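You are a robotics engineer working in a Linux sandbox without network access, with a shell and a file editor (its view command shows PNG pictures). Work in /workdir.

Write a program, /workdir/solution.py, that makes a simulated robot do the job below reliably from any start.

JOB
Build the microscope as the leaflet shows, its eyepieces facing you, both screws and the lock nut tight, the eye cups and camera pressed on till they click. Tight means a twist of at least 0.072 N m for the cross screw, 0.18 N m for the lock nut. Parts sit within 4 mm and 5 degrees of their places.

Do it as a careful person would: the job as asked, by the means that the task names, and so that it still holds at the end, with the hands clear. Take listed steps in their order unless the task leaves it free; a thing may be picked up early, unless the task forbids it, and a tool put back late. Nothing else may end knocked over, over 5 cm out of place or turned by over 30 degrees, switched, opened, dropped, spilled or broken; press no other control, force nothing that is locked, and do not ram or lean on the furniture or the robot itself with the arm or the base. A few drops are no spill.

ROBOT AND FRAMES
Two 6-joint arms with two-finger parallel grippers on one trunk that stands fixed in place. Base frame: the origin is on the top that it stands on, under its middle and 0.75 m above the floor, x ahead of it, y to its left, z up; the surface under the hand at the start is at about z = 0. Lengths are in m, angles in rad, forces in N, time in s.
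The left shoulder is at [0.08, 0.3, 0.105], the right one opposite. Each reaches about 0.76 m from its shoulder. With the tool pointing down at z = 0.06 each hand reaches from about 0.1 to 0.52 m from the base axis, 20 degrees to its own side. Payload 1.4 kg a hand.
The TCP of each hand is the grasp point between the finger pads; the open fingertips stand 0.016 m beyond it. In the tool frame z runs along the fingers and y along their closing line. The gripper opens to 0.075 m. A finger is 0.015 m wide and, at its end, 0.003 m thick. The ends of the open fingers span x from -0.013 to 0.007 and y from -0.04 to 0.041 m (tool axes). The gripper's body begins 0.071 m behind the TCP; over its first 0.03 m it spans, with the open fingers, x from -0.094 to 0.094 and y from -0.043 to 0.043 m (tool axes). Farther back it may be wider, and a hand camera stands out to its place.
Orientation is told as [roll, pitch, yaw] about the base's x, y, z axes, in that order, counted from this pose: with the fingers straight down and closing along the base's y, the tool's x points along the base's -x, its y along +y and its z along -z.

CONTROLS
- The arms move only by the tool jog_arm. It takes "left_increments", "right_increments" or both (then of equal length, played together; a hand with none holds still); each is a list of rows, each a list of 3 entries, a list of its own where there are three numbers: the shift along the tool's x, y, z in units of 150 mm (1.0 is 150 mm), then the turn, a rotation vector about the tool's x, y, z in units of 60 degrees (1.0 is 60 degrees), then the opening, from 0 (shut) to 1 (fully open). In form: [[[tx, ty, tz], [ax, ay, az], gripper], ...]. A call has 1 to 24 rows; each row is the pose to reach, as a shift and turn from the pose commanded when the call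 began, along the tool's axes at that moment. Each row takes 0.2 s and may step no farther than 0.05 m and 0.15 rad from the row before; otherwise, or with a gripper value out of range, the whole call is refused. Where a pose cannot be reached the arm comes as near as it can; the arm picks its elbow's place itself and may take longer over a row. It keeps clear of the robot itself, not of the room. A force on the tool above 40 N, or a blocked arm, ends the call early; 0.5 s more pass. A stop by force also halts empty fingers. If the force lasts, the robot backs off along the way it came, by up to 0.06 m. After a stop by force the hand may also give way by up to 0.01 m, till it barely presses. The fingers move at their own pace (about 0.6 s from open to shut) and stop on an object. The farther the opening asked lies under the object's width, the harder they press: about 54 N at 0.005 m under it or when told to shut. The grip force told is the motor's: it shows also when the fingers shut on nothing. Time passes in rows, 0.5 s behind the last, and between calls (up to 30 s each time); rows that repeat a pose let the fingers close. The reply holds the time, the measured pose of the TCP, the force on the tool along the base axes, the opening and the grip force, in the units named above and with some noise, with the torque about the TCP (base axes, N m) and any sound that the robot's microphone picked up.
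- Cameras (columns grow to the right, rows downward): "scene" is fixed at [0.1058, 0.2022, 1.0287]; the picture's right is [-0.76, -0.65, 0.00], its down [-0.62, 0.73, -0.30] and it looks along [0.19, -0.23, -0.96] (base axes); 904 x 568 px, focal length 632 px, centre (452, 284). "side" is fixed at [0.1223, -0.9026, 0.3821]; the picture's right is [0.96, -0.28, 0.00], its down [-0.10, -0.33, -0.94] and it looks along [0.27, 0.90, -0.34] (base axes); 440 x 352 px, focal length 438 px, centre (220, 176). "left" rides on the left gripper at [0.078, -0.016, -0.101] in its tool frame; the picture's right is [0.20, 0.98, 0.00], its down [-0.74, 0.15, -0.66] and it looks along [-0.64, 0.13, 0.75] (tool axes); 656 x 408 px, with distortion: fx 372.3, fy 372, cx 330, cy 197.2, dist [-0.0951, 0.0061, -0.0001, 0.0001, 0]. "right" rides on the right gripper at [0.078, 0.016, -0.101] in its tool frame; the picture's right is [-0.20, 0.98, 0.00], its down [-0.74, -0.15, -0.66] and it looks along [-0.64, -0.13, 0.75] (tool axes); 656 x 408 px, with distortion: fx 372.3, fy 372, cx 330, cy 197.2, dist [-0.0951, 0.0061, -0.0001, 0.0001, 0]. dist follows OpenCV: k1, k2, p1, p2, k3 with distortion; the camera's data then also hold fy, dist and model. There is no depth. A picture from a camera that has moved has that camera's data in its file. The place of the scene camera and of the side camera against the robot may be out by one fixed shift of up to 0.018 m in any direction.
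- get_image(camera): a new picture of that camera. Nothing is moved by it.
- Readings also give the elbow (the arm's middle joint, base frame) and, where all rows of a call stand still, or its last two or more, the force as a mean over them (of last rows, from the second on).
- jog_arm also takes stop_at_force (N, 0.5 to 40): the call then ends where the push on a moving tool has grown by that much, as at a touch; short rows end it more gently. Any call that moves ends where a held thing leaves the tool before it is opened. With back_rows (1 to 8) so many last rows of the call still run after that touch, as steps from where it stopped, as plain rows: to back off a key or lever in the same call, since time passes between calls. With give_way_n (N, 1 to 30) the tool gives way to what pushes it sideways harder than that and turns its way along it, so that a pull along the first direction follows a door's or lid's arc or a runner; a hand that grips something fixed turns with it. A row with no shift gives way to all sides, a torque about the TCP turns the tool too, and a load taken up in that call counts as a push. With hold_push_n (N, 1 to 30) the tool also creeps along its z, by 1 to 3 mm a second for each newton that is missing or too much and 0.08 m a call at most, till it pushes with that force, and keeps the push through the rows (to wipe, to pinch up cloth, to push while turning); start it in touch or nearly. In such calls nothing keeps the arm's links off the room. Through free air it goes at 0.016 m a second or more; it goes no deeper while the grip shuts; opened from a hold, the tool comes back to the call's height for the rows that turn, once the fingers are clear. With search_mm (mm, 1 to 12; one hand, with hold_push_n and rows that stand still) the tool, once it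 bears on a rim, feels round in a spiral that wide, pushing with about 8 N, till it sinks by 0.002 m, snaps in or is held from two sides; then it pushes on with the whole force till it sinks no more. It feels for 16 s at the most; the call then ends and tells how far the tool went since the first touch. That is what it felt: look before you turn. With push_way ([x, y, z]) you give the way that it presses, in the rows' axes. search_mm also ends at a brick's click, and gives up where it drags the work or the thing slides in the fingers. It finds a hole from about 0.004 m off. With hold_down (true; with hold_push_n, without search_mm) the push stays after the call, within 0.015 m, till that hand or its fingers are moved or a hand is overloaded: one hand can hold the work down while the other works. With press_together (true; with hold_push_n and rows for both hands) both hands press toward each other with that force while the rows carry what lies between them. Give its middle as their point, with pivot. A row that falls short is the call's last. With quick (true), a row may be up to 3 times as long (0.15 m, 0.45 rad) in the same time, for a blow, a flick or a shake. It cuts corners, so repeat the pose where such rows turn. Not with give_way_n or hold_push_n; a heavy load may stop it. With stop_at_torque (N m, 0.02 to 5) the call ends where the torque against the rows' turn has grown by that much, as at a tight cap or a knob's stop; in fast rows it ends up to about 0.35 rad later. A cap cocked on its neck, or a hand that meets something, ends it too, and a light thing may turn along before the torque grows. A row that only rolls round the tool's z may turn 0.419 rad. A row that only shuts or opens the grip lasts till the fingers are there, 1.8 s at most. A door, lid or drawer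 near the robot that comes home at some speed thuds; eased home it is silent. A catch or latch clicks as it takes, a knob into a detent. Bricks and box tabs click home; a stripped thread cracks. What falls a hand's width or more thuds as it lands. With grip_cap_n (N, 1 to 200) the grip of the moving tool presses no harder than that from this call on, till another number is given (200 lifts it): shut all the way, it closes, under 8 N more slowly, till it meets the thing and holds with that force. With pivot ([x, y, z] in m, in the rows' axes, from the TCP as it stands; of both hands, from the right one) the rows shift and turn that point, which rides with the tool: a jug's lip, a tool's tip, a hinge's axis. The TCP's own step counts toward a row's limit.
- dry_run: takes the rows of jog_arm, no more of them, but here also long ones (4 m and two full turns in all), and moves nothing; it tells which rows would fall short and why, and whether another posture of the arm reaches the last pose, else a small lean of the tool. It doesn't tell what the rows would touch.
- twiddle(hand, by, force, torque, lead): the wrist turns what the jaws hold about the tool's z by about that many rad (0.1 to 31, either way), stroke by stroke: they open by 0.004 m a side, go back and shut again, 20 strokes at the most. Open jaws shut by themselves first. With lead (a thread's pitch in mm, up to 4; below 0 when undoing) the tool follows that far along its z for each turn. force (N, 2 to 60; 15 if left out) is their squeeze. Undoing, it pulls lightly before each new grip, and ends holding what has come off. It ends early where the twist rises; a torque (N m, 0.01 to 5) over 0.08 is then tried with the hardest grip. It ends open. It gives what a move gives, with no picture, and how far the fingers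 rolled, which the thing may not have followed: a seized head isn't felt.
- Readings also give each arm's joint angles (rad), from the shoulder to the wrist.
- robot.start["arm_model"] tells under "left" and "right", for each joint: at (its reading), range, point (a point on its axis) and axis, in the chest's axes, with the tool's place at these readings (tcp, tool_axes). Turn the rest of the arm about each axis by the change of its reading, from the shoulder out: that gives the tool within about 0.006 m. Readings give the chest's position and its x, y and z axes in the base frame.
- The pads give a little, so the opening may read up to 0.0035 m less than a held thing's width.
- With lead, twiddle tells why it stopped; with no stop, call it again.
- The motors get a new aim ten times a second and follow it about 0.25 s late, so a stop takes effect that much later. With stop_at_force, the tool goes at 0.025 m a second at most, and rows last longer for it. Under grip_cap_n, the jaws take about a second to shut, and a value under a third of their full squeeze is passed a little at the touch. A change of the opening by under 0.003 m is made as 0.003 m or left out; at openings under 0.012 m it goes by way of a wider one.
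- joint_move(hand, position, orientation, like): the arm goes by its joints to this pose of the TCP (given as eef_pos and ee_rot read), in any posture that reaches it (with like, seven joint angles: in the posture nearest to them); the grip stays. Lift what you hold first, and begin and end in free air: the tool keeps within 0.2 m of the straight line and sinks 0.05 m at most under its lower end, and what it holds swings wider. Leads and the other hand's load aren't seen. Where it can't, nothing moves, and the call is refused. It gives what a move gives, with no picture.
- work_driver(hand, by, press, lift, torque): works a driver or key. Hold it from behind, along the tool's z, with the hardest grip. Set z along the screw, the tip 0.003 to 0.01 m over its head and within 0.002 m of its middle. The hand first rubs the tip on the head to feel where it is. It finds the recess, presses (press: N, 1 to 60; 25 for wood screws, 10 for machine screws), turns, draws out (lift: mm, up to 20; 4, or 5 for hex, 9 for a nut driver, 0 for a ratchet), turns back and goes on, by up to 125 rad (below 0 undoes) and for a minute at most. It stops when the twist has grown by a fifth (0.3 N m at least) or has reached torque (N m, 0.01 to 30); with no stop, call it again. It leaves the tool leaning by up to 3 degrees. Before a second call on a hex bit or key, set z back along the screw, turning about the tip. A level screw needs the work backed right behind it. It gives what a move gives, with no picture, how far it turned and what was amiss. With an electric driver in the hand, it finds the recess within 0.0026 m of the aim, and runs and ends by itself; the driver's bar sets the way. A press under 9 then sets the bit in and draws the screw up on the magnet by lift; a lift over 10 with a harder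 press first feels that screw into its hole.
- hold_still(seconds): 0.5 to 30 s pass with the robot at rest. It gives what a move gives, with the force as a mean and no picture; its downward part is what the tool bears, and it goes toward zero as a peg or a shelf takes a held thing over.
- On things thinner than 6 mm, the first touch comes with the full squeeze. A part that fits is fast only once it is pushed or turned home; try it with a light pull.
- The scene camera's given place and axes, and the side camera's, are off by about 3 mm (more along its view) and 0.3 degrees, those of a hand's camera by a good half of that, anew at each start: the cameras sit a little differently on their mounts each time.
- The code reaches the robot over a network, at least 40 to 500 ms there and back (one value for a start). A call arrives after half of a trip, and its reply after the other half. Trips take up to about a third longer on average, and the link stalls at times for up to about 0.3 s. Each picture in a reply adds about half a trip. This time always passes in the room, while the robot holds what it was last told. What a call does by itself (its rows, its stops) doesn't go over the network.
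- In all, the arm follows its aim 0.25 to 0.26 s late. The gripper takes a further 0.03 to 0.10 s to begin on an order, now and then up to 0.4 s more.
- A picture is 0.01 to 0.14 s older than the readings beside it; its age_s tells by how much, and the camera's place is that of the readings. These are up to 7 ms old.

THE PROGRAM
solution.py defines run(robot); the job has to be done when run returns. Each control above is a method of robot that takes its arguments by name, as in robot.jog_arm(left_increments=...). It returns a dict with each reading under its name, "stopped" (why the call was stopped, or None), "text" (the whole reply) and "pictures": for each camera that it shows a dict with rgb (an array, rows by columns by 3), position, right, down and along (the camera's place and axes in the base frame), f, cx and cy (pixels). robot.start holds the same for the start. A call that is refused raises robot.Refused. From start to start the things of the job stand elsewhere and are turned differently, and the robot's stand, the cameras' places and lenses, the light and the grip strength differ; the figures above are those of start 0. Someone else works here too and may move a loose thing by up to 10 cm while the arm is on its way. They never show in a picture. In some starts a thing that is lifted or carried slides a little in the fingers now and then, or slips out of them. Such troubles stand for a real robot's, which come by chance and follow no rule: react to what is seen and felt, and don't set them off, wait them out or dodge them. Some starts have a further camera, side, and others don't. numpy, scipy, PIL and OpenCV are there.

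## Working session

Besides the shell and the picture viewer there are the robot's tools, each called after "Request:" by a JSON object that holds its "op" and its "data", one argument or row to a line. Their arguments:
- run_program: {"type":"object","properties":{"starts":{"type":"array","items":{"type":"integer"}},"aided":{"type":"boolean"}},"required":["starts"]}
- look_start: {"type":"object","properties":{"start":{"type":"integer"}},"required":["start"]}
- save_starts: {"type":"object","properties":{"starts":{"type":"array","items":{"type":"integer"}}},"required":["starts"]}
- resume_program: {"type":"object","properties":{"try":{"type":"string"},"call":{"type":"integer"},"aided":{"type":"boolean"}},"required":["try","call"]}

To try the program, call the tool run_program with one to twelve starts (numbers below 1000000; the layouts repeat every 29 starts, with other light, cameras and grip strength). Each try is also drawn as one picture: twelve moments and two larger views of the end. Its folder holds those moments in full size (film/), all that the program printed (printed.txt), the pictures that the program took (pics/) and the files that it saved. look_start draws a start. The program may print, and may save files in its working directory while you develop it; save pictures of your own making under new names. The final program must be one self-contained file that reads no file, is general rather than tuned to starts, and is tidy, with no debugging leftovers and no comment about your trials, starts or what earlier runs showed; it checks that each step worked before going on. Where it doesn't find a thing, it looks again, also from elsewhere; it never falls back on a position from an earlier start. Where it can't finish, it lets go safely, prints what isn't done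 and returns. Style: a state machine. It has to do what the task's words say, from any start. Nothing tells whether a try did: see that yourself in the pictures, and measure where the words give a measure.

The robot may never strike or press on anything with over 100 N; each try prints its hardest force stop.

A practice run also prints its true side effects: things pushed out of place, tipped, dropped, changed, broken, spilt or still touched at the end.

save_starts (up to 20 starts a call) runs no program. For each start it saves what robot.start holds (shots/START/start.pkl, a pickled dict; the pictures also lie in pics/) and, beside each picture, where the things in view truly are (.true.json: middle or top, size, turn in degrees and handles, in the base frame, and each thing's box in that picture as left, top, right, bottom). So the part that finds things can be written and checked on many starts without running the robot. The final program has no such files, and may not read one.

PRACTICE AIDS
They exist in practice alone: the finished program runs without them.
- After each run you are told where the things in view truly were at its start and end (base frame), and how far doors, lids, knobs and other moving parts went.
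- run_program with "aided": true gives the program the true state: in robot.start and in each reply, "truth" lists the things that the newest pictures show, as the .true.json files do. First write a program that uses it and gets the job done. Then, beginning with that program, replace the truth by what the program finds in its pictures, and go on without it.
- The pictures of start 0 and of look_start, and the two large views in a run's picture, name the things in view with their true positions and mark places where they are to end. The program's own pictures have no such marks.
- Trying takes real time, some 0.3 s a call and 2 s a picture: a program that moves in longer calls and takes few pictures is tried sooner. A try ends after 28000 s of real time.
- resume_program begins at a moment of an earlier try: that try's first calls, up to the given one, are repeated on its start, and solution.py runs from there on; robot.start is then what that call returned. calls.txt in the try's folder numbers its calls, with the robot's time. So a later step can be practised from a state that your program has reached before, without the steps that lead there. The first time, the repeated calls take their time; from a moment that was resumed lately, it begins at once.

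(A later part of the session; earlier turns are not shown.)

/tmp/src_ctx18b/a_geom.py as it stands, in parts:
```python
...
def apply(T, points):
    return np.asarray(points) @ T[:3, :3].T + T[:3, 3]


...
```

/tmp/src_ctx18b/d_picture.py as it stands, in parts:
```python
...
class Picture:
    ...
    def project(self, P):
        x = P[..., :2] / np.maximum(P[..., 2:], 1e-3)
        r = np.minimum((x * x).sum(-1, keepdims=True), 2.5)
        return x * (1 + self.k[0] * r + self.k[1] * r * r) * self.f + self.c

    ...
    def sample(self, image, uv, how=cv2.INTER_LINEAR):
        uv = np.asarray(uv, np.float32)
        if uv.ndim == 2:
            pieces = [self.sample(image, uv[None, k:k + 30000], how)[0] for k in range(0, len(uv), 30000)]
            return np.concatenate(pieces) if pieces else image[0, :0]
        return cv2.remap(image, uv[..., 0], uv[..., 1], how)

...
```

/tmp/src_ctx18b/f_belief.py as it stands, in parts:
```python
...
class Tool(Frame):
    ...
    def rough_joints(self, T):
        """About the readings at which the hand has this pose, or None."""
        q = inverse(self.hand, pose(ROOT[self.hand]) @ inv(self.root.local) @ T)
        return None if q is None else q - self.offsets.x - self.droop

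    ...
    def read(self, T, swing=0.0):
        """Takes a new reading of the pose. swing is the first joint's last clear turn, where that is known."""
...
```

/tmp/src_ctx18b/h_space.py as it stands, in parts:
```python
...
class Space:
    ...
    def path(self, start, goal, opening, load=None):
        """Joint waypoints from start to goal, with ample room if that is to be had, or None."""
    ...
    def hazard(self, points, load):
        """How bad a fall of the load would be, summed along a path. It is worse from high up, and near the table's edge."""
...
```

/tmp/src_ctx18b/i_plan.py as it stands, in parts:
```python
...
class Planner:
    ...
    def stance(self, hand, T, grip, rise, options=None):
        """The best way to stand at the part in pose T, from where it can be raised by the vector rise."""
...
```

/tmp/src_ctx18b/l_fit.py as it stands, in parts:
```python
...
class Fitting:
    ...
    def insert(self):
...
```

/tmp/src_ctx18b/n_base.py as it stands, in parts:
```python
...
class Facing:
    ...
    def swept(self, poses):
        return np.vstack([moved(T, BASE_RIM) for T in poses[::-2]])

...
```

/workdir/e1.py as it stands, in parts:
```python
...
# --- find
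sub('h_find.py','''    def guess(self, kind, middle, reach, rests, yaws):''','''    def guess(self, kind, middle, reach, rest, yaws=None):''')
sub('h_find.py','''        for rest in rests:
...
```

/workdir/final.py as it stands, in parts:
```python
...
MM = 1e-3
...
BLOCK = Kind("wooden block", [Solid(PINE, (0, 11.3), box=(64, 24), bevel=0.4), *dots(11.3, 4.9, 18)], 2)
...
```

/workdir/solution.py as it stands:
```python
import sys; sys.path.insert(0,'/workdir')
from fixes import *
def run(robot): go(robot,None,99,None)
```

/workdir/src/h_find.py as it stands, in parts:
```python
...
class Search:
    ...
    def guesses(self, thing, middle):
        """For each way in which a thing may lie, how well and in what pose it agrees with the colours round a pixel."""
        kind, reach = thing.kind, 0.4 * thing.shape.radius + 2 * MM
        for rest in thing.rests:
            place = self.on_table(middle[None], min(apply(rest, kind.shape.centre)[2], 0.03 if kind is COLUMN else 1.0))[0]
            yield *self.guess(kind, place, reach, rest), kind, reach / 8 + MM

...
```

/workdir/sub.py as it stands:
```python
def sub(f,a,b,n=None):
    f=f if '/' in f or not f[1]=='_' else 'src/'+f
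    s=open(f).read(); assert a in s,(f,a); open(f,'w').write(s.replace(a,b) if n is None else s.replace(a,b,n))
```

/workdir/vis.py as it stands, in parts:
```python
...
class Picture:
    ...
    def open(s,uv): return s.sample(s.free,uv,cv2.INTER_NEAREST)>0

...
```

```bash
cd /workdir; for d in runs/07[4-9]* runs/08*; do s=${d##*start}; [ -f $d/log.txt ] && grep -h "errand column column True" $d/log.txt | sed "s/^/$(basename $d) L$((s%29)) /" | awk '{printf "%s %s %s %s %s %s %s %s %s | ", $1,$2,$14,$15,$16,$17,$18,$19,$20; }' && grep -c "TROUBLE the column" $d/log.txt; done 2>/dev/null | grep -E "l57|l64|l72|L23|z11|z12|z15" | cut -c1-220
```

```text
078_start58 L0 r c1.7 l64 w20 h91^ z84 b0.7 | 078_start58 L0 r c1.2 l27 w20 h91^ z86 b0.4 | 10
078_start63 L5 r c2.5 l64 w24 h-9 z52 b1.0 | 078_start63 L5 r c2.5 l64 w24 h-9 z52 b1.0 | 2
078_start81 L23 r c2.4 l57 w24 h-3 z82 b1.7 | 0
080_start81 L23 r c2.4 l57 w24 h-3 z82 b1.7 | 0
082_start1015 L0 r c1.2 l27 w20 h91^ z86 b0.4 | 082_start1015 L0 r c1.3 l45 w20 h91^ z85 b0.5 | 082_start1015 L0 r c3.2 l57 w20 h91 z82 b2.6 | 5
082_start1020 L5 r c2.5 l64 w24 h-9 z52 b1.0 | 0
083_start1042 L27 r c2.5 l64 w24 h-2 z52 b1.0 | 083_start1042 L27 r c3.2 l57 w24 h-2 z82 b2.6 | 083_start1042 L27 r c2.3 l20 w24 h-2 z120 b1.0 | 3
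```

```bash
cd /workdir; python3 build.py; awk 'length>150 {print FILENAME": "FNR": "$0}' final.py | cut -c1-220; grep -nEi "start [0-9]|trial|earlier|debug|TODO|run [0-9]|print\(" final.py | cut -c1-160; python3 -c "import pyflakes" 2>&1 | tail -1; head -30 final.py
```

```text
3550 lines; used once: [] ; long lines: 2 ; notes: 0 0
unused in safer {'attempt'}
unused in transfer {'grips', 'spots'}
final.py: 1649:             T = min(poses, key=lambda T: self.picture.sample(self.picture.image, self.picture.project(apply(self.back @ T, [(0.018, 0, 0.011)]))).sum())
final.py: 3242:         balls = np.vstack([self.swept(self.poses)] + [tool.balls(tool.rough_joints(T @ held), self.stance.opening) for T in self.poses[:self.count:2]])
1839:            trial = best[:k] + [q] + best[k + 1:]
1840:            hazard = self.hazard(trial, load) if joint_room(q) > 0.08 else math.inf
1844:                    points, best, least = trial, trial, hazard
3533:        print("Stopped because %s." % self.trouble)
3546:        print("Not done: %s." % ", ".join(self.undone) if self.undone else "The microscope is built.")
ModuleNotFoundError: No module named 'pyflakes'
"""Builds the bench microscope of the leaflet.

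Every part is a small solid model whose edges are fitted to the pictures. One Kalman filter holds the
poses of the parts and the errors of the arms and cameras. A planner picks grips, regrips and paths
that are clear of everything known, and the state machine in Job takes the leaflet's steps in order:
take a part, fit it, check it, tighten or press it, and recover when a check fails.
"""
import collections
import contextlib
import copy
import functools
import itertools
import math

import cv2
import numpy as np

MM = 1e-3
DEG = math.pi / 180


# ---------------------------------------------------------------------------------------------
# Poses are 4 x 4 matrices.

def rotation(v):
    return cv2.Rodrigues(np.array(v, float))[0]


def rotvec(R):
    v = np.array([R[2, 1] - R[1, 2], R[0, 2] - R[2, 0], R[1, 0] - R[0, 1]]) / 2
```

```bash
cd /workdir; grep -n "swept(self.poses)" -B3 -A3 src/n_base.py; grep -n "def safer" -A18 src/h_space.py
```

```text
57-    def clearing(self):
58-        """An errand that takes a part out of the way of the base or the hand, if one is in it."""
59-        tool, held = self.world.tools[self.stance.hand], self.column.local @ self.stance.grip.T
60:        balls = np.vstack([self.swept(self.poses)] + [tool.balls(tool.rough_joints(T @ held), self.stance.opening) for T in self.poses[:self.count:2]])
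61-        things = [thing for thing in self.loose if touches(thing, balls, 0.01)]
62-        errand = removal(self.world, things, balls)
63-        if things and not errand:
160:    def safer(self, points, load, joined):
161-        """Moves the corners of a path so that its load goes low and well inside the table's edges. Leaves out the start."""
162-        best = points if len(points) > 2 else [points[0], (points[0] + points[1]) / 2, points[1]]
163-        least, checks = load is not None and self.hazard(points, load), 0
164-        for attempt in range(200 if least > 0.08 else 0):
165-            k = self.rng.integers(1, len(best) - 1)
166-            inward = (best[k - 1] + best[k + 1]) / 2 - best[k]
167-            q = best[k] + inward * self.rng.uniform(0, 0.4) + self.rng.normal(0, 0.25, 6) * (self.rng.random(6) < 0.5)
168-            trial = best[:k] + [q] + best[k + 1:]
169-            hazard = self.hazard(trial, load) if joint_room(q) > 0.08 else math.inf
170-            if hazard < (0.85 if len(points) == 2 else 0.97) * least and checks < 30:
171-                checks += 1
172-                if joined(best[k - 1], q) and joined(q, best[k + 1]):
173-                    points, best, least = trial, trial, hazard
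174-        return points[1:]
175-
176-
177-def chain(node):
178-    return [node[0]] + (chain(node[1]) if node[1] else [])
```

```bash
cd /workdir; cat > /tmp/e2.py <<'EOF'
import sys; sys.path.insert(0,'/workdir')
from sub import sub
sub('h_space.py','for attempt in range(200 if','for _ in range(200 if')
sub('h_space.py','trial = best[:k]','path = best[:k]')
sub('h_space.py','self.hazard(trial, load)','self.hazard(path, load)')
sub('h_space.py','points, best, least = trial, trial, hazard','points, best, least = path, path, hazard')
sub('n_base.py','''        balls = np.vstack([self.swept(self.poses)] + [tool.balls(tool.rough_joints(T @ held), self.stance.opening) for T in self.poses[:self.count:2]])
''','''        hand = [tool.balls(tool.rough_joints(T @ held), self.stance.opening) for T in self.poses[:self.count:2]]
        balls = np.vstack([self.swept(self.poses), *hand])
''')
sub('h_find.py','''            T = min(poses, key=lambda T: self.picture.sample(self.picture.image, self.picture.project(apply(self.back @ T, [(0.018, 0, 0.011)]))).sum())
            guesses.append((1.0, T, BLOCK, 1.5 * MM))
''','''            other_holes = [self.picture.project(apply(self.back @ T, [(0.018, 0, 0.011)])) for T in poses]
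            darkest = np.argmin([self.picture.sample(self.picture.image, uv).sum() for uv in other_holes])
            guesses.append((1.0, poses[darkest], BLOCK, 1.5 * MM))
''')
EOF
python3 /tmp/e2.py; python3 build.py -s; cat > /tmp/chk.py <<'EOF'
# undefined-name check of the built file
import ast,builtins,sys,symtable
src=open('/workdir/solution.py').read()
ns={}; exec(compile(src,'solution.py','exec'),ns)
def walk(t):
    for s in t.get_symbols():
        if s.is_global() and s.is_referenced() and s.get_name() not in ns and not hasattr(builtins,s.get_name()): print('undefined',s.get_name(),'in',t.get_name())
    for c in t.get_children(): walk(c)
walk(symtable.symtable(src,'solution.py','exec'))
import collections
tree=ast.parse(src); c=collections.Counter()
for n in tree.body:
    if isinstance(n,(ast.FunctionDef,ast.ClassDef)): c[n.name]+=1
    elif isinstance(n,ast.Assign):
        for t in n.targets:
            for x in ast.walk(t):
                if isinstance(x,ast.Name) and isinstance(x.ctx,ast.Store): c[x.id]+=1
print('redefined:',[k for k,v in c.items() if v>1])
EOF
python3 /tmp/chk.py; rm -rf runs/07[0-9]*/pics runs/07[0-9]*/o runs/080*/pics runs/082*/pics 2>/dev/null; df -h /workdir | tail -1; cp -r src /tmp/src_084; cp solution.py /tmp/sol_084.py
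```

```text
3552 lines; used once: [] ; long lines: 0 ; notes: 0 0
unused in transfer {'spots', 'grips'}
undefined x in top
undefined y in top
undefined z in top
undefined cost in top
undefined leans in top
undefined more in top
undefined heading in top
undefined width in top
undefined g in top
undefined ahead in top
undefined point in top
undefined hand in top
undefined k in top
undefined n in top
undefined s in top
undefined lean in top
undefined roll in top
redefined: []
/dev/vda        252G   39G   43G  48% /
```

Request:
{"op": "run_program", "data": {
  "starts": [100,101,102,103,104,105,106,107,108,109,110,111]
}}

```text
start 100: the program ran to its end; ended at 4951 s after 2239 calls; force stops 0; side effects: none; picture: runs/084_start100/film.png
truly, at the start (base frame, m): microscope base middle [0.358, -0.201, 0.015], turned -93.0 degrees; stage disc middle [0.14, -0.161, 0.004], turned 52.0 degrees; stage clip middle [0.263, 0.142, 0.009], turned 92.0 degrees; stage clip middle [0.218, -0.386, 0.009], turned -160.0 degrees; upright column middle [0.48, -0.001, 0.089], turned -98.0 degrees; long spacer middle [0.325, 0.14, 0.035], turned -141.0 degrees; ring lamp middle [0.385, 0.008, 0.01], turned -176.0 degrees; short spacer middle [0.463, 0.157, 0.01], turned 118.0 degrees; focus arm middle [0.244, -0.042, 0.025], turned 110.0 degrees; zoom barrel middle [0.573, -0.48, 0.051], turned 155.0 degrees; binocular head middle [0.464, -0.44, 0.031], turned -95.0 degrees; eyepiece middle [0.331, -0.342, 0.022], turned 54.0 degrees; eyepiece middle [0.288, -0.456, 0.022], turned -165.0 degrees; camera tube middle [0.218, -0.194, 0.021], turned -62.0 degrees; cross screw middle [0.386, -0.329, 0.004], turned -11.0 degrees; cross screw middle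 [0.495, -0.168, 0.004], turned 84.0 degrees
truly, at the end (base frame, m): microscope base middle [0.358, -0.201, 0.015], turned -93.0 degrees; stage disc middle [0.328, -0.2, 0.022], turned 35.0 degrees; stage clip middle [0.344, -0.234, 0.027], turned 115.0 degrees; stage clip middle [0.347, -0.167, 0.027], turned -121.0 degrees; upright column middle [0.419, -0.204, 0.107], turned -93.0 degrees; long spacer middle [0.325, 0.14, 0.035], turned -141.0 degrees; ring lamp middle [0.385, 0.008, 0.01], turned -176.0 degrees; short spacer middle [0.463, 0.157, 0.01], turned 118.0 degrees; focus arm middle [0.244, -0.042, 0.025], turned 110.0 degrees; zoom barrel middle [0.573, -0.48, 0.051], turned 155.0 degrees; binocular head middle [0.197, -0.512, 0.031], turned -151.0 degrees; eyepiece middle [0.331, -0.342, 0.022], turned 54.0 degrees; eyepiece middle [0.288, -0.456, 0.022], turned -165.0 degrees; camera tube middle [0.151, -0.157, 0.021], turned -65.0 degrees; cross screw middle [0.42, -0.267, 0.021], turned -136.0 degrees; lock nut middle [0.221, 0.066, 0.009], turned -25.0 degrees
Stopped because no screw is found.
Not done: the right screw, the long spacer, the ring lamp, the short spacer, the focus arm, the lock nut, the zoom barrel, the binocular head, the left eyepiece, the right eyepiece, the left eye cup, the right eye cup, the camera tube, the camera.

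start 101: the program ran to its end; ended at 248 s after 114 calls; force stops 0; side effects: none; picture: runs/084_start101/film.png
truly, at the start (base frame, m): microscope base middle [0.316, -0.081, 0.015], turned -89.0 degrees; stage disc middle [0.082, 0.15, 0.004], turned -56.0 degrees; stage clip middle [0.122, -0.151, 0.009], turned 87.0 degrees; stage clip middle [0.132, -0.353, 0.009], turned -29.0 degrees; upright column middle [0.431, 0.103, 0.089], turned 73.0 degrees; long spacer middle [0.416, 0.205, 0.035], turned 126.0 degrees; ring lamp middle [0.316, 0.102, 0.01], turned 180.0 degrees; short spacer middle [0.345, 0.257, 0.01], turned 152.0 degrees; focus arm middle [0.206, 0.202, 0.025], turned 14.0 degrees; zoom barrel middle [0.427, -0.225, 0.051], turned -107.0 degrees; binocular head middle [0.505, -0.373, 0.031], turned 28.0 degrees; eyepiece middle [0.182, -0.085, 0.022], turned 2.0 degrees; eyepiece middle [0.388, -0.345, 0.022], turned -117.0 degrees; camera tube middle [0.247, -0.315, 0.021], turned 122.0 degrees; cross screw middle [0.242, 0.03, 0.004], turned 166.0 degrees; cross screw middle [0.171, 0.033, 0.004], turned -92.0 degrees
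truly, at the end (base frame, m): microscope base middle [0.316, -0.081, 0.015], turned -89.0 degrees; stage disc middle [0.287, -0.082, 0.022], turned 81.0 degrees; stage clip middle [0.303, -0.048, 0.027], turned -116.0 degrees; stage clip middle [0.136, -0.14, 0.009], turned 97.0 degrees; upright column middle [0.431, 0.103, 0.089], turned 73.0 degrees; long spacer middle [0.416, 0.205, 0.035], turned 126.0 degrees; ring lamp middle [0.316, 0.102, 0.01], turned 180.0 degrees; short spacer middle [0.345, 0.257, 0.01], turned 152.0 degrees; focus arm middle [0.206, 0.202, 0.025], turned 14.0 degrees; zoom barrel middle [0.427, -0.225, 0.051], turned -107.0 degrees; binocular head middle [0.505, -0.373, 0.031], turned 28.0 degrees; eyepiece middle [0.182, -0.085, 0.022], turned 2.0 degrees; eyepiece middle [0.388, -0.345, 0.022], turned -117.0 degrees; camera tube middle [0.247, -0.315, 0.021], turned 122.0 degrees; cross screw middle [0.242, 0.03, 0.004], turned 166.0 degrees; cross screw middle [0.171, 0.033, 0.004], turned -92.0 degrees
Stopped because the right arm does not reach.
Not done: the right clip, the column, the left screw, the right screw, the long spacer, the ring lamp, the short spacer, the focus arm, the lock nut, the zoom barrel, the binocular head, the left eyepiece, the right eyepiece, the left eye cup, the right eye cup, the camera tube, the camera.

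start 102: the program ran to its end; ended at 2397 s after 1513 calls; force stops 0; side effects: none; picture: runs/084_start102/film.png
truly, at the start (base frame, m): microscope base middle [0.362, -0.39, 0.015], turned -90.0 degrees; stage disc middle [0.169, -0.223, 0.004], turned -6.0 degrees; stage clip middle [0.241, -0.266, 0.009], turned 95.0 degrees; stage clip middle [0.422, -0.289, 0.009], turned 179.0 degrees; upright column middle [0.496, -0.248, 0.089], turned -89.0 degrees; long spacer middle [0.537, -0.118, 0.035], turned -80.0 degrees; ring lamp middle [0.392, -0.19, 0.01], turned 180.0 degrees; short spacer middle [0.302, -0.107, 0.01], turned -156.0 degrees; focus arm middle [0.615, -0.002, 0.025], turned 114.0 degrees; zoom barrel middle [0.289, -0.545, 0.051], turned -176.0 degrees; binocular head middle [0.441, -0.653, 0.031], turned -108.0 degrees; eyepiece middle [0.435, -0.556, 0.022], turned 41.0 degrees; eyepiece middle [0.225, -0.399, 0.022], turned -27.0 degrees; camera tube middle [0.373, -0.549, 0.021], turned 35.0 degrees; cross screw middle [0.163, -0.633, 0.004], turned -32.0 degrees; cross screw middle [0.125, -0.538, 0.004], turned -175.0 degrees
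truly, at the end (base frame, m): microscope base middle [0.362, -0.39, 0.015], turned -90.0 degrees; stage disc middle [0.332, -0.39, 0.022], turned -23.0 degrees; stage clip middle [0.35, -0.357, 0.027], turned -118.0 degrees; stage clip middle [0.35, -0.424, 0.027], turned 117.0 degrees; upright column middle [0.422, -0.391, 0.107], turned 90.0 degrees; long spacer middle [0.422, -0.391, 0.061], turned -90.0 degrees; ring lamp middle [0.363, -0.391, 0.106], turned -90.0 degrees; short spacer middle [0.422, -0.391, 0.126], turned 90.0 degrees; focus arm middle [0.37, -0.391, 0.161], turned -90.0 degrees; zoom barrel middle [0.333, -0.391, 0.159], turned -147.0 degrees; binocular head middle [0.322, -0.39, 0.231], turned -90.0 degrees; eyepiece middle [0.288, -0.359, 0.253], turned -116.0 degrees; eyepiece middle [0.288, -0.421, 0.253], turned 115.0 degrees; camera tube middle [0.348, -0.391, 0.258], turned 4.0 degrees; cross screw middle [0.422, -0.359, 0.02], turned 49.0 degrees; cross screw middle [0.422, -0.423, 0.02], turned 161.0 degrees
The microscope is built.

start 103: the program ran to its end; ended at 2563 s after 1369 calls; force stops 0; side effects: none; picture: runs/084_start103/film.png
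truly, at the start (base frame, m): microscope base middle [0.341, -0.09, 0.015], turned -97.0 degrees; stage disc middle [0.2, 0.103, 0.004], turned 178.0 degrees; stage clip middle [0.271, 0.041, 0.009], turned 20.0 degrees; stage clip middle [0.504, -0.025, 0.009], turned 105.0 degrees; upright column middle [0.164, -0.005, 0.089], turned 101.0 degrees; long spacer middle [0.532, 0.234, 0.035], turned -99.0 degrees; ring lamp middle [0.413, 0.108, 0.01], turned -167.0 degrees; short spacer middle [0.544, 0.327, 0.01], turned 94.0 degrees; focus arm middle [0.295, 0.23, 0.025], turned -177.0 degrees; zoom barrel middle [0.477, -0.23, 0.051], turned -90.0 degrees; binocular head middle [0.469, -0.331, 0.031], turned -93.0 degrees; eyepiece middle [0.199, -0.382, 0.022], turned -24.0 degrees; eyepiece middle [0.497, -0.15, 0.022], turned -106.0 degrees; camera tube middle [0.379, -0.374, 0.021], turned -136.0 degrees; cross screw middle [0.118, -0.133, 0.004], turned -41.0 degrees; cross screw middle [0.299, -0.347, 0.004], turned 65.0 degrees
truly, at the end (base frame, m): microscope base middle [0.341, -0.09, 0.015], turned -97.0 degrees; stage disc middle [0.311, -0.086, 0.022], turned -159.0 degrees; stage clip middle [0.333, -0.055, 0.027], turned -125.0 degrees; upright column middle [0.401, -0.098, 0.107], turned 83.0 degrees; long spacer middle [0.401, -0.098, 0.061], turned -97.0 degrees; ring lamp middle [0.342, -0.09, 0.106], turned -97.0 degrees; short spacer middle [0.401, -0.098, 0.126], turned 83.0 degrees; focus arm middle [0.349, -0.091, 0.161], turned -97.0 degrees; zoom barrel middle [0.312, -0.087, 0.159], turned -67.0 degrees; binocular head middle [0.302, -0.085, 0.231], turned -96.0 degrees; eyepiece middle [0.264, -0.112, 0.253], turned 99.0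 degrees; eyepiece middle [0.271, -0.051, 0.253], turned -75.0 degrees; camera tube middle [0.326, -0.088, 0.258], turned -84.0 degrees; lock nut middle [0.401, -0.098, 0.194], turned 19.0 degrees; eye cup middle [0.255, -0.049, 0.268], turned -163.0 degrees; eye cup middle [0.248, -0.111, 0.268], turned -117.0 degrees
The microscope is built.

start 104: the program ran to its end; ended at 2941 s after 1655 calls; force stops 0; side effects: none; picture: runs/084_start104/film.png
truly, at the start (base frame, m): microscope base middle [0.362, -0.49, 0.015], turned -90.0 degrees; stage disc middle [0.196, -0.291, 0.004], turned 1.0 degrees; stage clip middle [0.2, -0.362, 0.009], turned -134.0 degrees; stage clip middle [0.222, -0.464, 0.009], turned -84.0 degrees; upright column middle [0.475, -0.218, 0.089], turned 0.0 degrees; long spacer middle [0.649, -0.213, 0.035], turned -177.0 degrees; ring lamp middle [0.394, -0.325, 0.01], turned -108.0 degrees; short spacer middle [0.517, -0.131, 0.01], turned -118.0 degrees; focus arm middle [0.359, -0.138, 0.025], turned -99.0 degrees; zoom barrel middle [0.478, -0.63, 0.051], turned -84.0 degrees; binocular head middle [0.466, -0.745, 0.031], turned -90.0 degrees; eyepiece middle [0.387, -0.645, 0.022], turned -65.0 degrees; eyepiece middle [0.086, -0.589, 0.022], turned -127.0 degrees; camera tube middle [0.157, -0.62, 0.021], turned -101.0 degrees; cross screw middle [0.296, -0.599, 0.004], turned 142.0 degrees; cross screw middle [0.497, -0.56, 0.004], turned -43.0 degrees
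truly, at the end (base frame, m): microscope base middle [0.362, -0.49, 0.015], turned -90.0 degrees; stage disc middle [0.332, -0.49, 0.022], turned -14.0 degrees; stage clip middle [0.35, -0.523, 0.027], turned 118.0 degrees; stage clip middle [0.35, -0.456, 0.027], turned -117.0 degrees; upright column middle [0.422, -0.49, 0.107], turned 90.0 degrees; long spacer middle [0.422, -0.491, 0.061], turned 90.0 degrees; ring lamp middle [0.363, -0.49, 0.106], turned -90.0 degrees; short spacer middle [0.422, -0.49, 0.126], turned 90.0 degrees; focus arm middle [0.37, -0.49, 0.161], turned -90.0 degrees; zoom barrel middle [0.333, -0.49, 0.159], turned -69.0 degrees; binocular head middle [0.322, -0.49, 0.231], turned -90.0 degrees; eyepiece middle [0.287, -0.52, 0.253], turned -84.0 degrees; eyepiece middle [0.287, -0.458, 0.253], turned -85.0 degrees; camera tube middle [0.347, -0.49, 0.258], turned -56.0 degrees; lock nut middle [0.422, -0.49, 0.194], turned 89.0 degrees; eye cup middle [0.271, -0.458, 0.268], turned -82.0 degrees
The microscope is built.

start 105: the program ran to its end; ended at 2656 s after 1558 calls; force stops 0; side effects: none; picture: runs/084_start105/film.png
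truly, at the start (base frame, m): microscope base middle [0.404, -0.386, 0.015], turned 0.0 degrees; stage disc middle [0.084, -0.133, 0.004], turned -143.0 degrees; stage clip middle [0.164, -0.38, 0.009], turned -149.0 degrees; stage clip middle [0.144, -0.311, 0.009], turned 146.0 degrees; upright column middle [0.476, -0.051, 0.089], turned 85.0 degrees; long spacer middle [0.568, -0.106, 0.035], turned 41.0 degrees; ring lamp middle [0.383, -0.164, 0.01], turned -178.0 degrees; short spacer middle [0.208, -0.298, 0.01], turned 53.0 degrees; focus arm middle [0.261, -0.094, 0.025], turned 174.0 degrees; zoom barrel middle [0.483, -0.567, 0.051], turned -104.0 degrees; binocular head middle [0.587, -0.69, 0.031], turned 59.0 degrees; eyepiece middle [0.34, -0.542, 0.022], turned 28.0 degrees; eyepiece middle [0.278, -0.565, 0.022], turned -134.0 degrees; camera tube middle [0.475, -0.64, 0.021], turned 98.0 degrees; cross screw middle [0.428, -0.631, 0.004], turned 32.0 degrees; cross screw middle [0.149, -0.47, 0.004], turned 14.0 degrees
truly, at the end (base frame, m): microscope base middle [0.384, -0.384, 0.015], turned -85.0 degrees; stage disc middle [0.354, -0.386, 0.022], turned -46.0 degrees; stage clip middle [0.368, -0.352, 0.027], turned -111.0 degrees; stage clip middle [0.375, -0.418, 0.027], turned 123.0 degrees; upright column middle [0.444, -0.378, 0.107], turned -85.0 degrees; long spacer middle [0.444, -0.378, 0.061], turned 95.0 degrees; ring lamp middle [0.385, -0.384, 0.106], turned -85.0 degrees; short spacer middle [0.444, -0.378, 0.126], turned 95.0 degrees; focus arm middle [0.392, -0.383, 0.161], turned -85.0 degrees; zoom barrel middle [0.355, -0.387, 0.159], turned -84.0 degrees; binocular head middle [0.344, -0.388, 0.231], turned -83.0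 degrees; eyepiece middle [0.314, -0.423, 0.253], turned 23.0 degrees; eyepiece middle [0.306, -0.362, 0.253], turned -106.0 degrees; camera tube middle [0.369, -0.385, 0.258], turned 90.0 degrees; cross screw middle [0.44, -0.346, 0.02], turned 90.0 degrees; cross screw middle [0.447, -0.41, 0.02], turned -151.0 degrees
The microscope is built.

start 106: the program ran to its end; ended at 2684 s after 1731 calls; force stops 0; side effects: none; picture: runs/084_start106/film.png
truly, at the start (base frame, m): microscope base middle [0.379, -0.497, 0.015], turned -88.0 degrees; stage disc middle [0.2, -0.353, 0.004], turned -74.0 degrees; stage clip middle [0.237, -0.453, 0.009], turned -88.0 degrees; stage clip middle [0.279, -0.644, 0.009], turned -20.0 degrees; upright column middle [0.491, -0.337, 0.089], turned -89.0 degrees; long spacer middle [0.595, -0.181, 0.035], turned -44.0 degrees; ring lamp middle [0.4, -0.246, 0.01], turned -175.0 degrees; short spacer middle [0.439, -0.122, 0.01], turned -116.0 degrees; focus arm middle [0.227, -0.128, 0.025], turned 87.0 degrees; zoom barrel middle [0.226, -0.758, 0.051], turned 79.0 degrees; binocular head middle [0.47, -0.733, 0.031], turned -97.0 degrees; eyepiece middle [0.317, -0.713, 0.022], turned 139.0 degrees; eyepiece middle [0.488, -0.619, 0.022], turned -92.0 degrees; camera tube middle [0.562, -0.756, 0.021], turned 148.0 degrees; cross screw middle [0.35, -0.792, 0.004], turned 50.0 degrees; cross screw middle [0.361, -0.372, 0.004], turned 153.0 degrees
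truly, at the end (base frame, m): microscope base middle [0.379, -0.497, 0.015], turned -88.0 degrees; stage disc middle [0.349, -0.498, 0.022], turned -58.0 degrees; stage clip middle [0.368, -0.531, 0.027], turned 120.0 degrees; stage clip middle [0.366, -0.464, 0.027], turned -116.0 degrees; upright column middle [0.44, -0.495, 0.107], turned 92.0 degrees; long spacer middle [0.44, -0.495, 0.061], turned -88.0 degrees; ring lamp middle [0.38, -0.497, 0.106], turned -88.0 degrees; short spacer middle [0.44, -0.496, 0.126], turned 92.0 degrees; focus arm middle [0.387, -0.497, 0.161], turned -88.0 degrees; zoom barrel middle [0.35, -0.498, 0.159], turned 109.0 degrees; binocular head middle [0.34, -0.499, 0.231], turned -88.0 degrees; eyepiece middle [0.306, -0.531, 0.253], turned 143.0 degrees; eyepiece middle [0.304, -0.469, 0.253], turned -66.0 degrees; camera tube middle [0.365, -0.498, 0.258], turned 121.0 degrees; cross screw middle [0.44, -0.527, 0.02], turned 170.0 degrees; lock nut middle [0.44, -0.495, 0.194], turned 159.0 degrees
The microscope is built.

start 107: the program ran to its end; ended at 2369 s after 1433 calls; force stops 0; side effects: none; picture: runs/084_start107/film.png
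truly, at the start (base frame, m): microscope base middle [0.362, -0.49, 0.015], turned -90.0 degrees; stage disc middle [0.224, -0.342, 0.004], turned 130.0 degrees; stage clip middle [0.497, -0.492, 0.009], turned -27.0 degrees; stage clip middle [0.095, -0.5, 0.009], turned 131.0 degrees; upright column middle [0.498, -0.187, 0.089], turned -34.0 degrees; long spacer middle [0.491, -0.297, 0.035], turned 136.0 degrees; ring lamp middle [0.392, -0.29, 0.01], turned 180.0 degrees; short spacer middle [0.363, -0.152, 0.01], turned -120.0 degrees; focus arm middle [0.184, -0.192, 0.025], turned -3.0 degrees; zoom barrel middle [0.334, -0.776, 0.051], turned 1.0 degrees; binocular head middle [0.507, -0.803, 0.031], turned 21.0 degrees; eyepiece middle [0.314, -0.333, 0.022], turned 70.0 degrees; eyepiece middle [0.072, -0.587, 0.022], turned 18.0 degrees; camera tube middle [0.136, -0.642, 0.021], turned -97.0 degrees; cross screw middle [0.246, -0.424, 0.004], turned -70.0 degrees; cross screw middle [0.455, -0.674, 0.004], turned -57.0 degrees
truly, at the end (base frame, m): microscope base middle [0.362, -0.49, 0.015], turned -90.0 degrees; stage disc middle [0.332, -0.491, 0.022], turned 115.0 degrees; stage clip middle [0.35, -0.456, 0.027], turned -118.0 degrees; stage clip middle [0.35, -0.524, 0.027], turned 117.0 degrees; upright column middle [0.422, -0.49, 0.107], turned 90.0 degrees; long spacer middle [0.422, -0.49, 0.061], turned 90.0 degrees; ring lamp middle [0.363, -0.49, 0.106], turned -90.0 degrees; short spacer middle [0.422, -0.49, 0.126], turned 90.0 degrees; focus arm middle [0.37, -0.49, 0.161], turned -90.0 degrees; zoom barrel middle [0.333, -0.49, 0.159], turned 30.0 degrees; binocular head middle [0.323, -0.49, 0.231], turned -89.0 degrees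; eyepiece middle [0.288, -0.522, 0.253], turned 28.0 degrees; eyepiece middle [0.287, -0.46, 0.253], turned 71.0 degrees; camera tube middle [0.347, -0.49, 0.258], turned -51.0 degrees; cross screw middle [0.422, -0.522, 0.02], turned -177.0 degrees; lock nut middle [0.422, -0.49, 0.194], turned -31.0 degrees
The microscope is built.

start 108: the program ran to its end; ended at 2624 s after 1588 calls; force stops 0; side effects: none; picture: runs/084_start108/film.png
truly, at the start (base frame, m): microscope base middle [0.362, -0.39, 0.015], turned -90.0 degrees; stage disc middle [0.213, -0.428, 0.004], turned 92.0 degrees; stage clip middle [0.144, -0.378, 0.009], turned -113.0 degrees; stage clip middle [0.17, -0.154, 0.009], turned 177.0 degrees; upright column middle [0.486, -0.199, 0.089], turned -95.0 degrees; long spacer middle [0.241, -0.179, 0.035], turned 60.0 degrees; ring lamp middle [0.342, -0.207, 0.01], turned -170.0 degrees; short spacer middle [0.483, 0.01, 0.01], turned -48.0 degrees; focus arm middle [0.364, -0.031, 0.025], turned 86.0 degrees; zoom barrel middle [0.486, -0.59, 0.051], turned 98.0 degrees; binocular head middle [0.372, -0.645, 0.031], turned 65.0 degrees; eyepiece middle [0.119, -0.53, 0.022], turned 81.0 degrees; eyepiece middle [0.347, -0.54, 0.022], turned -27.0 degrees; camera tube middle [0.29, -0.515, 0.021], turned -34.0 degrees; cross screw middle [0.157, -0.274, 0.004], turned 154.0 degrees; cross screw middle [0.087, -0.425, 0.004], turned 118.0 degrees
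truly, at the end (base frame, m): microscope base middle [0.362, -0.39, 0.015], turned -90.0 degrees; stage disc middle [0.332, -0.39, 0.022], turned 108.0 degrees; stage clip middle [0.35, -0.423, 0.027], turned 117.0 degrees; stage clip middle [0.35, -0.356, 0.027], turned -118.0 degrees; upright column middle [0.422, -0.39, 0.107], turned 90.0 degrees; long spacer middle [0.422, -0.39, 0.061], turned 90.0 degrees; ring lamp middle [0.363, -0.39, 0.106], turned -90.0 degrees; short spacer middle [0.422, -0.39, 0.126], turned -90.0 degrees; focus arm middle [0.37, -0.39, 0.161], turned -90.0 degrees; zoom barrel middle [0.333, -0.39, 0.159], turned 114.0 degrees; binocular head middle [0.322, -0.39, 0.231], turned -89.0 degrees; eyepiece middle [0.287, -0.36, 0.253], turned -180.0 degrees; eyepiece middle [0.288, -0.422, 0.253], turned -38.0 degrees; camera tube middle [0.347, -0.39, 0.258], turned -33.0 degrees; cross screw middle [0.422, -0.358, 0.02], turned 43.0 degrees; cross screw middle [0.422, -0.422, 0.02], turned -169.0 degrees
The microscope is built.

start 109: the program ran to its end; ended at 1591 s after 948 calls; force stops 3, the hardest at 47 N; side effects: mi arm is still touched; picture: runs/084_start109/film.png
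truly, at the start (base frame, m): microscope base middle [0.397, -0.075, 0.015], turned -81.0 degrees; stage disc middle [0.255, 0.086, 0.004], turned -90.0 degrees; stage clip middle [0.102, 0.064, 0.009], turned 78.0 degrees; stage clip middle [0.35, -0.364, 0.009], turned -93.0 degrees; upright column middle [0.478, 0.104, 0.089], turned 98.0 degrees; long spacer middle [0.216, 0.179, 0.035], turned -141.0 degrees; ring lamp middle [0.392, 0.11, 0.01], turned 180.0 degrees; short spacer middle [0.416, 0.275, 0.01], turned 157.0 degrees; focus arm middle [0.305, 0.205, 0.025], turned 180.0 degrees; zoom barrel middle [0.425, -0.238, 0.051], turned 163.0 degrees; binocular head middle [0.578, -0.379, 0.031], turned 105.0 degrees; eyepiece middle [0.236, -0.093, 0.022], turned 127.0 degrees; eyepiece middle [0.414, -0.342, 0.022], turned -120.0 degrees; camera tube middle [0.355, -0.28, 0.021], turned 162.0 degrees; cross screw middle [0.194, -0.379, 0.004], turned 125.0 degrees; cross screw middle [0.35, -0.22, 0.004], turned -101.0 degrees
truly, at the end (base frame, m): microscope base middle [0.491, 0.146, 0.122], turned 57.0 degrees; stage disc middle [0.507, 0.157, 0.145], turned 49.0 degrees; stage clip middle [0.505, 0.179, 0.115], turned -109.0 degrees; stage clip middle [0.477, 0.134, 0.155], turned 44.0 degrees; upright column middle [0.395, 0.201, 0.114], turned -123.0 degrees; long spacer middle [0.423, 0.168, 0.097], turned -123.0 degrees; ring lamp middle [0.437, 0.212, 0.156], turned 57.0 degrees; short spacer middle [0.384, 0.215, 0.121], turned -123.0 degrees; focus arm middle [0.389, 0.263, 0.179], turned 56.0 degrees; zoom barrel middle [0.48, -0.343, 0.051], turned 148.0 degrees; binocular head middle [0.578, -0.379, 0.031], turned 105.0 degrees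; eyepiece middle [0.231, -0.094, 0.022], turned 127.0 degrees; eyepiece middle [0.414, -0.342, 0.022], turned -120.0 degrees; camera tube middle [0.355, -0.28, 0.021], turned 162.0 degrees; cross screw middle [0.433, 0.118, 0.1], turned -132.0 degrees; lock nut middle [0.108, -0.027, 0.009], turned 52.0 degrees
Stopped because the left arm was stopped on its way.
Not done: the focus arm, the lock nut, the zoom barrel, the binocular head, the left eyepiece, the right eyepiece, the left eye cup, the right eye cup, the camera tube, the camera.

start 110: the program ran to its end; ended at 4217 s after 2393 calls; force stops 1, the hardest at 48 N; side effects: none; picture: runs/084_start110/film.png
truly, at the start (base frame, m): microscope base middle [0.392, -0.076, 0.015], turned 87.0 degrees; stage disc middle [0.161, -0.093, 0.004], turned 43.0 degrees; stage clip middle [0.417, 0.111, 0.009], turned 86.0 degrees; stage clip middle [0.145, -0.158, 0.009], turned -178.0 degrees; upright column middle [0.589, 0.196, 0.089], turned -180.0 degrees; long spacer middle [0.529, 0.317, 0.035], turned 148.0 degrees; ring lamp middle [0.31, 0.122, 0.01], turned 176.0 degrees; short spacer middle [0.498, 0.149, 0.01], turned -169.0 degrees; focus arm middle [0.302, 0.264, 0.025], turned -87.0 degrees; zoom barrel middle [0.464, -0.221, 0.051], turned -118.0 degrees; binocular head middle [0.579, -0.42, 0.031], turned 89.0 degrees; eyepiece middle [0.431, -0.394, 0.022], turned 89.0 degrees; eyepiece middle [0.285, -0.29, 0.022], turned -64.0 degrees; camera tube middle [0.225, -0.337, 0.021], turned -64.0 degrees; cross screw middle [0.235, 0.032, 0.004], turned -50.0 degrees; cross screw middle [0.241, -0.087, 0.004], turned 159.0 degrees
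truly, at the end (base frame, m): microscope base middle [0.385, -0.081, 0.015], turned -85.0 degrees; stage disc middle [0.355, -0.084, 0.022], turned -116.0 degrees; stage clip middle [0.37, -0.049, 0.027], turned -112.0 degrees; stage clip middle [0.376, -0.116, 0.027], turned 123.0 degrees; upright column middle [0.445, -0.076, 0.107], turned -85.0 degrees; long spacer middle [0.445, -0.076, 0.061], turned -85.0 degrees; ring lamp middle [0.386, -0.081, 0.106], turned -85.0 degrees; short spacer middle [0.445, -0.076, 0.126], turned -85.0 degrees; focus arm middle [0.393, -0.081, 0.161], turned -85.0 degrees; zoom barrel middle [0.356, -0.084, 0.159], turned 124.0 degrees; binocular head middle [0.346, -0.085, 0.231], turned -83.0 degrees; eyepiece middle [0.307, -0.059, 0.253], turned 148.0 degrees; eyepiece middle [0.315, -0.12, 0.253], turned -110.0 degrees; camera tube middle [0.37, -0.082, 0.258], turned -88.0 degrees; lock nut middle [0.445, -0.076, 0.194], turned 155.0 degrees; eye cup middle [0.3, -0.122, 0.268], turned 124.0 degrees
The microscope is built.

start 111: the program ran to its end; ended at 2535 s after 1430 calls; force stops 0; side effects: none; picture: runs/084_start111/film.png
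truly, at the start (base frame, m): microscope base middle [0.362, -0.19, 0.015], turned -90.0 degrees; stage disc middle [0.227, -0.006, 0.004], turned 163.0 degrees; stage clip middle [0.159, -0.067, 0.009], turned -96.0 degrees; stage clip middle [0.203, -0.192, 0.009], turned -21.0 degrees; upright column middle [0.553, 0.146, 0.089], turned 73.0 degrees; long spacer middle [0.456, 0.027, 0.035], turned -86.0 degrees; ring lamp middle [0.345, -0.013, 0.01], turned 171.0 degrees; short spacer middle [0.144, 0.044, 0.01], turned 62.0 degrees; focus arm middle [0.369, 0.161, 0.025], turned 76.0 degrees; zoom barrel middle [0.458, -0.324, 0.051], turned -73.0 degrees; binocular head middle [0.585, -0.512, 0.031], turned -40.0 degrees; eyepiece middle [0.312, -0.312, 0.022], turned -97.0 degrees; eyepiece middle [0.462, -0.036, 0.022], turned -161.0 degrees; camera tube middle [0.282, -0.364, 0.021], turned -40.0 degrees; cross screw middle [0.381, -0.295, 0.004], turned -57.0 degrees; cross screw middle [0.2, -0.449, 0.004], turned 171.0 degrees
truly, at the end (base frame, m): microscope base middle [0.363, -0.19, 0.015], turned -91.0 degrees; stage disc middle [0.333, -0.19, 0.022], turned 117.0 degrees; stage clip middle [0.351, -0.156, 0.027], turned -119.0 degrees; stage clip middle [0.35, -0.224, 0.027], turned 117.0 degrees; upright column middle [0.424, -0.191, 0.107], turned 89.0 degrees; long spacer middle [0.424, -0.191, 0.061], turned -91.0 degrees; ring lamp middle [0.364, -0.191, 0.106], turned -91.0 degrees; short spacer middle [0.424, -0.191, 0.126], turned -91.0 degrees; focus arm middle [0.371, -0.191, 0.161], turned -91.0 degrees; zoom barrel middle [0.334, -0.19, 0.159], turned -43.0 degrees; binocular head middle [0.324, -0.19, 0.231], turned -91.0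 degrees; eyepiece middle [0.29, -0.158, 0.253], turned -62.0 degrees; eyepiece middle [0.288, -0.22, 0.253], turned -20.0 degrees; camera tube middle [0.349, -0.191, 0.258], turned -71.0 degrees; cross screw middle [0.424, -0.159, 0.02], turned 107.0 degrees; lock nut middle [0.424, -0.191, 0.194], turned -89.0 degrees
The microscope is built.
```

```bash
cd /workdir; ls runs/084_start109/film | head -20; ls runs/084_start109/pics | wc -l; cat runs/084_start109/pics/$(ls runs/084_start109/pics | grep json | tail -1) | head -c 900
```

```text
00_0s.png
01_52s.png
02_95s.png
03_160s.png
04_253s.png
05_395s.png
06_548s.png
07_713s.png
08_882s.png
09_1087s.png
10_1341s.png
11_1591s.png
410
{"position": [0.4024, -0.0513, 0.3378], "right": [0.3192, -0.93, 0.1826], "down": [-0.9475, -0.3093, 0.0809], "along": [-0.0186, -0.1987, -0.9798], "f": 372.3, "cx": 330.0, "cy": 197.2, "fy": 372.0, "dist": [-0.0951, 0.0061, -0.0001, 0.0001, 0], "model": "radial", "age_s": 0.131}
```

View /workdir/runs/084_start109/film.png

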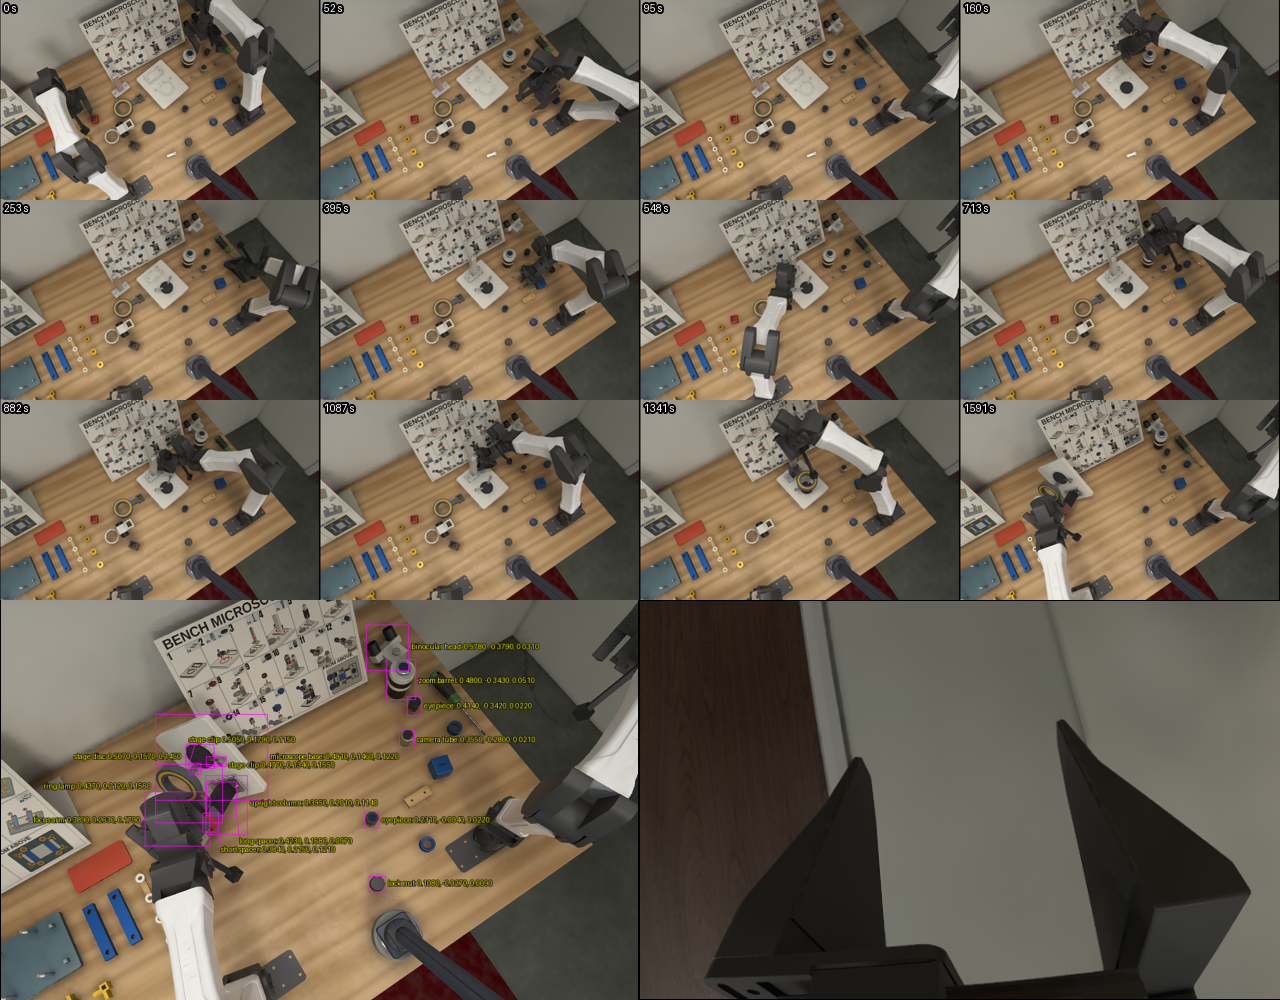

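```bash
cd /workdir; cat > pv.py <<'EOF'
# pv.py RUN n1 n2 ... | a:b[:step] : tiles the program's own pictures (index in pics/), prints names
import sys,glob,os,cv2,numpy as np,json
r=sys.argv[1]; d=glob.glob(f'/workdir/runs/{int(r.split("_")[0]):03d}_start{r.split("_")[1]}')[0]
fs=sorted(glob.glob(d+'/pics/*.png'),key=lambda f:int(os.path.basename(f).split('_')[0]))
args=sys.argv[2:]; cols=4; sc=0.5
if '-c' in args: k=args.index('-c'); cols=int(args[k+1]); del args[k:k+2]; sc=2/cols
idx=[]
for a in args:
    if ':' in a: idx+=list(range(len(fs)))[slice(*[int(x) if x else None for x in a.split(':')])]
    else: idx.append(int(a)%len(fs))
ims=[]
for i in idx:
    im=cv2.resize(cv2.imread(fs[i]),(int(656*sc),int(408*sc)),interpolation=cv2.INTER_AREA)
    cv2.putText(im,'%d %s'%(i,os.path.basename(fs[i])[:-4]),(3,14),0,0.5,(0,255,255),1); ims.append(im)
while len(ims)%cols: ims.append(ims[0]*0)
cv2.imwrite('/workdir/v/a.png',np.vstack([np.hstack(ims[k:k+cols]) for k in range(0,len(ims),cols)])); print(len(fs),'pictures')
EOF
python3 pv.py 84_109 -16: ; tail -60 runs/084_start109/calls.txt | awk '{printf "%s:%s:%s ", $1,$2,substr($4,1,1)}'
```

```text
205 pictures
889:1476.0:j 890:1476.8:j 891:1477.6:j 892:1478.3:j 893:1479.1:j 894:1479.9:j 895:1480.6:j 896:1480.7:g 897:1481.7:j 898:1482.4:j 899:1483.2:j 900:1484.0:j 901:1484.7:j 902:1484.9:g 903:1487.4:j 904:1487.4:g 905:1492.1:j 906:1492.2:g 907:1500.4:j 908:1500.4:g 909:1502.5:j 910:1502.6:g 911:1504.5:j 912:1504.5:g 913:1506.5:j 914:1506.5:g 915:1507.5:j 916:1508.3:j 917:1509.1:j 918:1509.8:j 919:1509.9:g 920:1510.8:j 921:1511.6:j 922:1512.3:j 923:1513.1:j 924:1513.2:g 925:1514.1:j 926:1514.9:j 927:1515.6:j 928:1517.4:j 929:1517.5:g 930:1519.5:j 931:1519.6:g 932:1522.0:j 933:1522.1:g 934:1524.8:j 935:1524.8:g 936:1533.0:j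 937:1538.8:j 938:1542.5:j 939:1547.4:j 940:1552.4:j 941:1555.6:j 942:1559.9:j 943:1565.6:j 944:1571.0:j 945:1577.1:j 946:1582.8:j 947:1584.3:j 948:1590.9:j 
```

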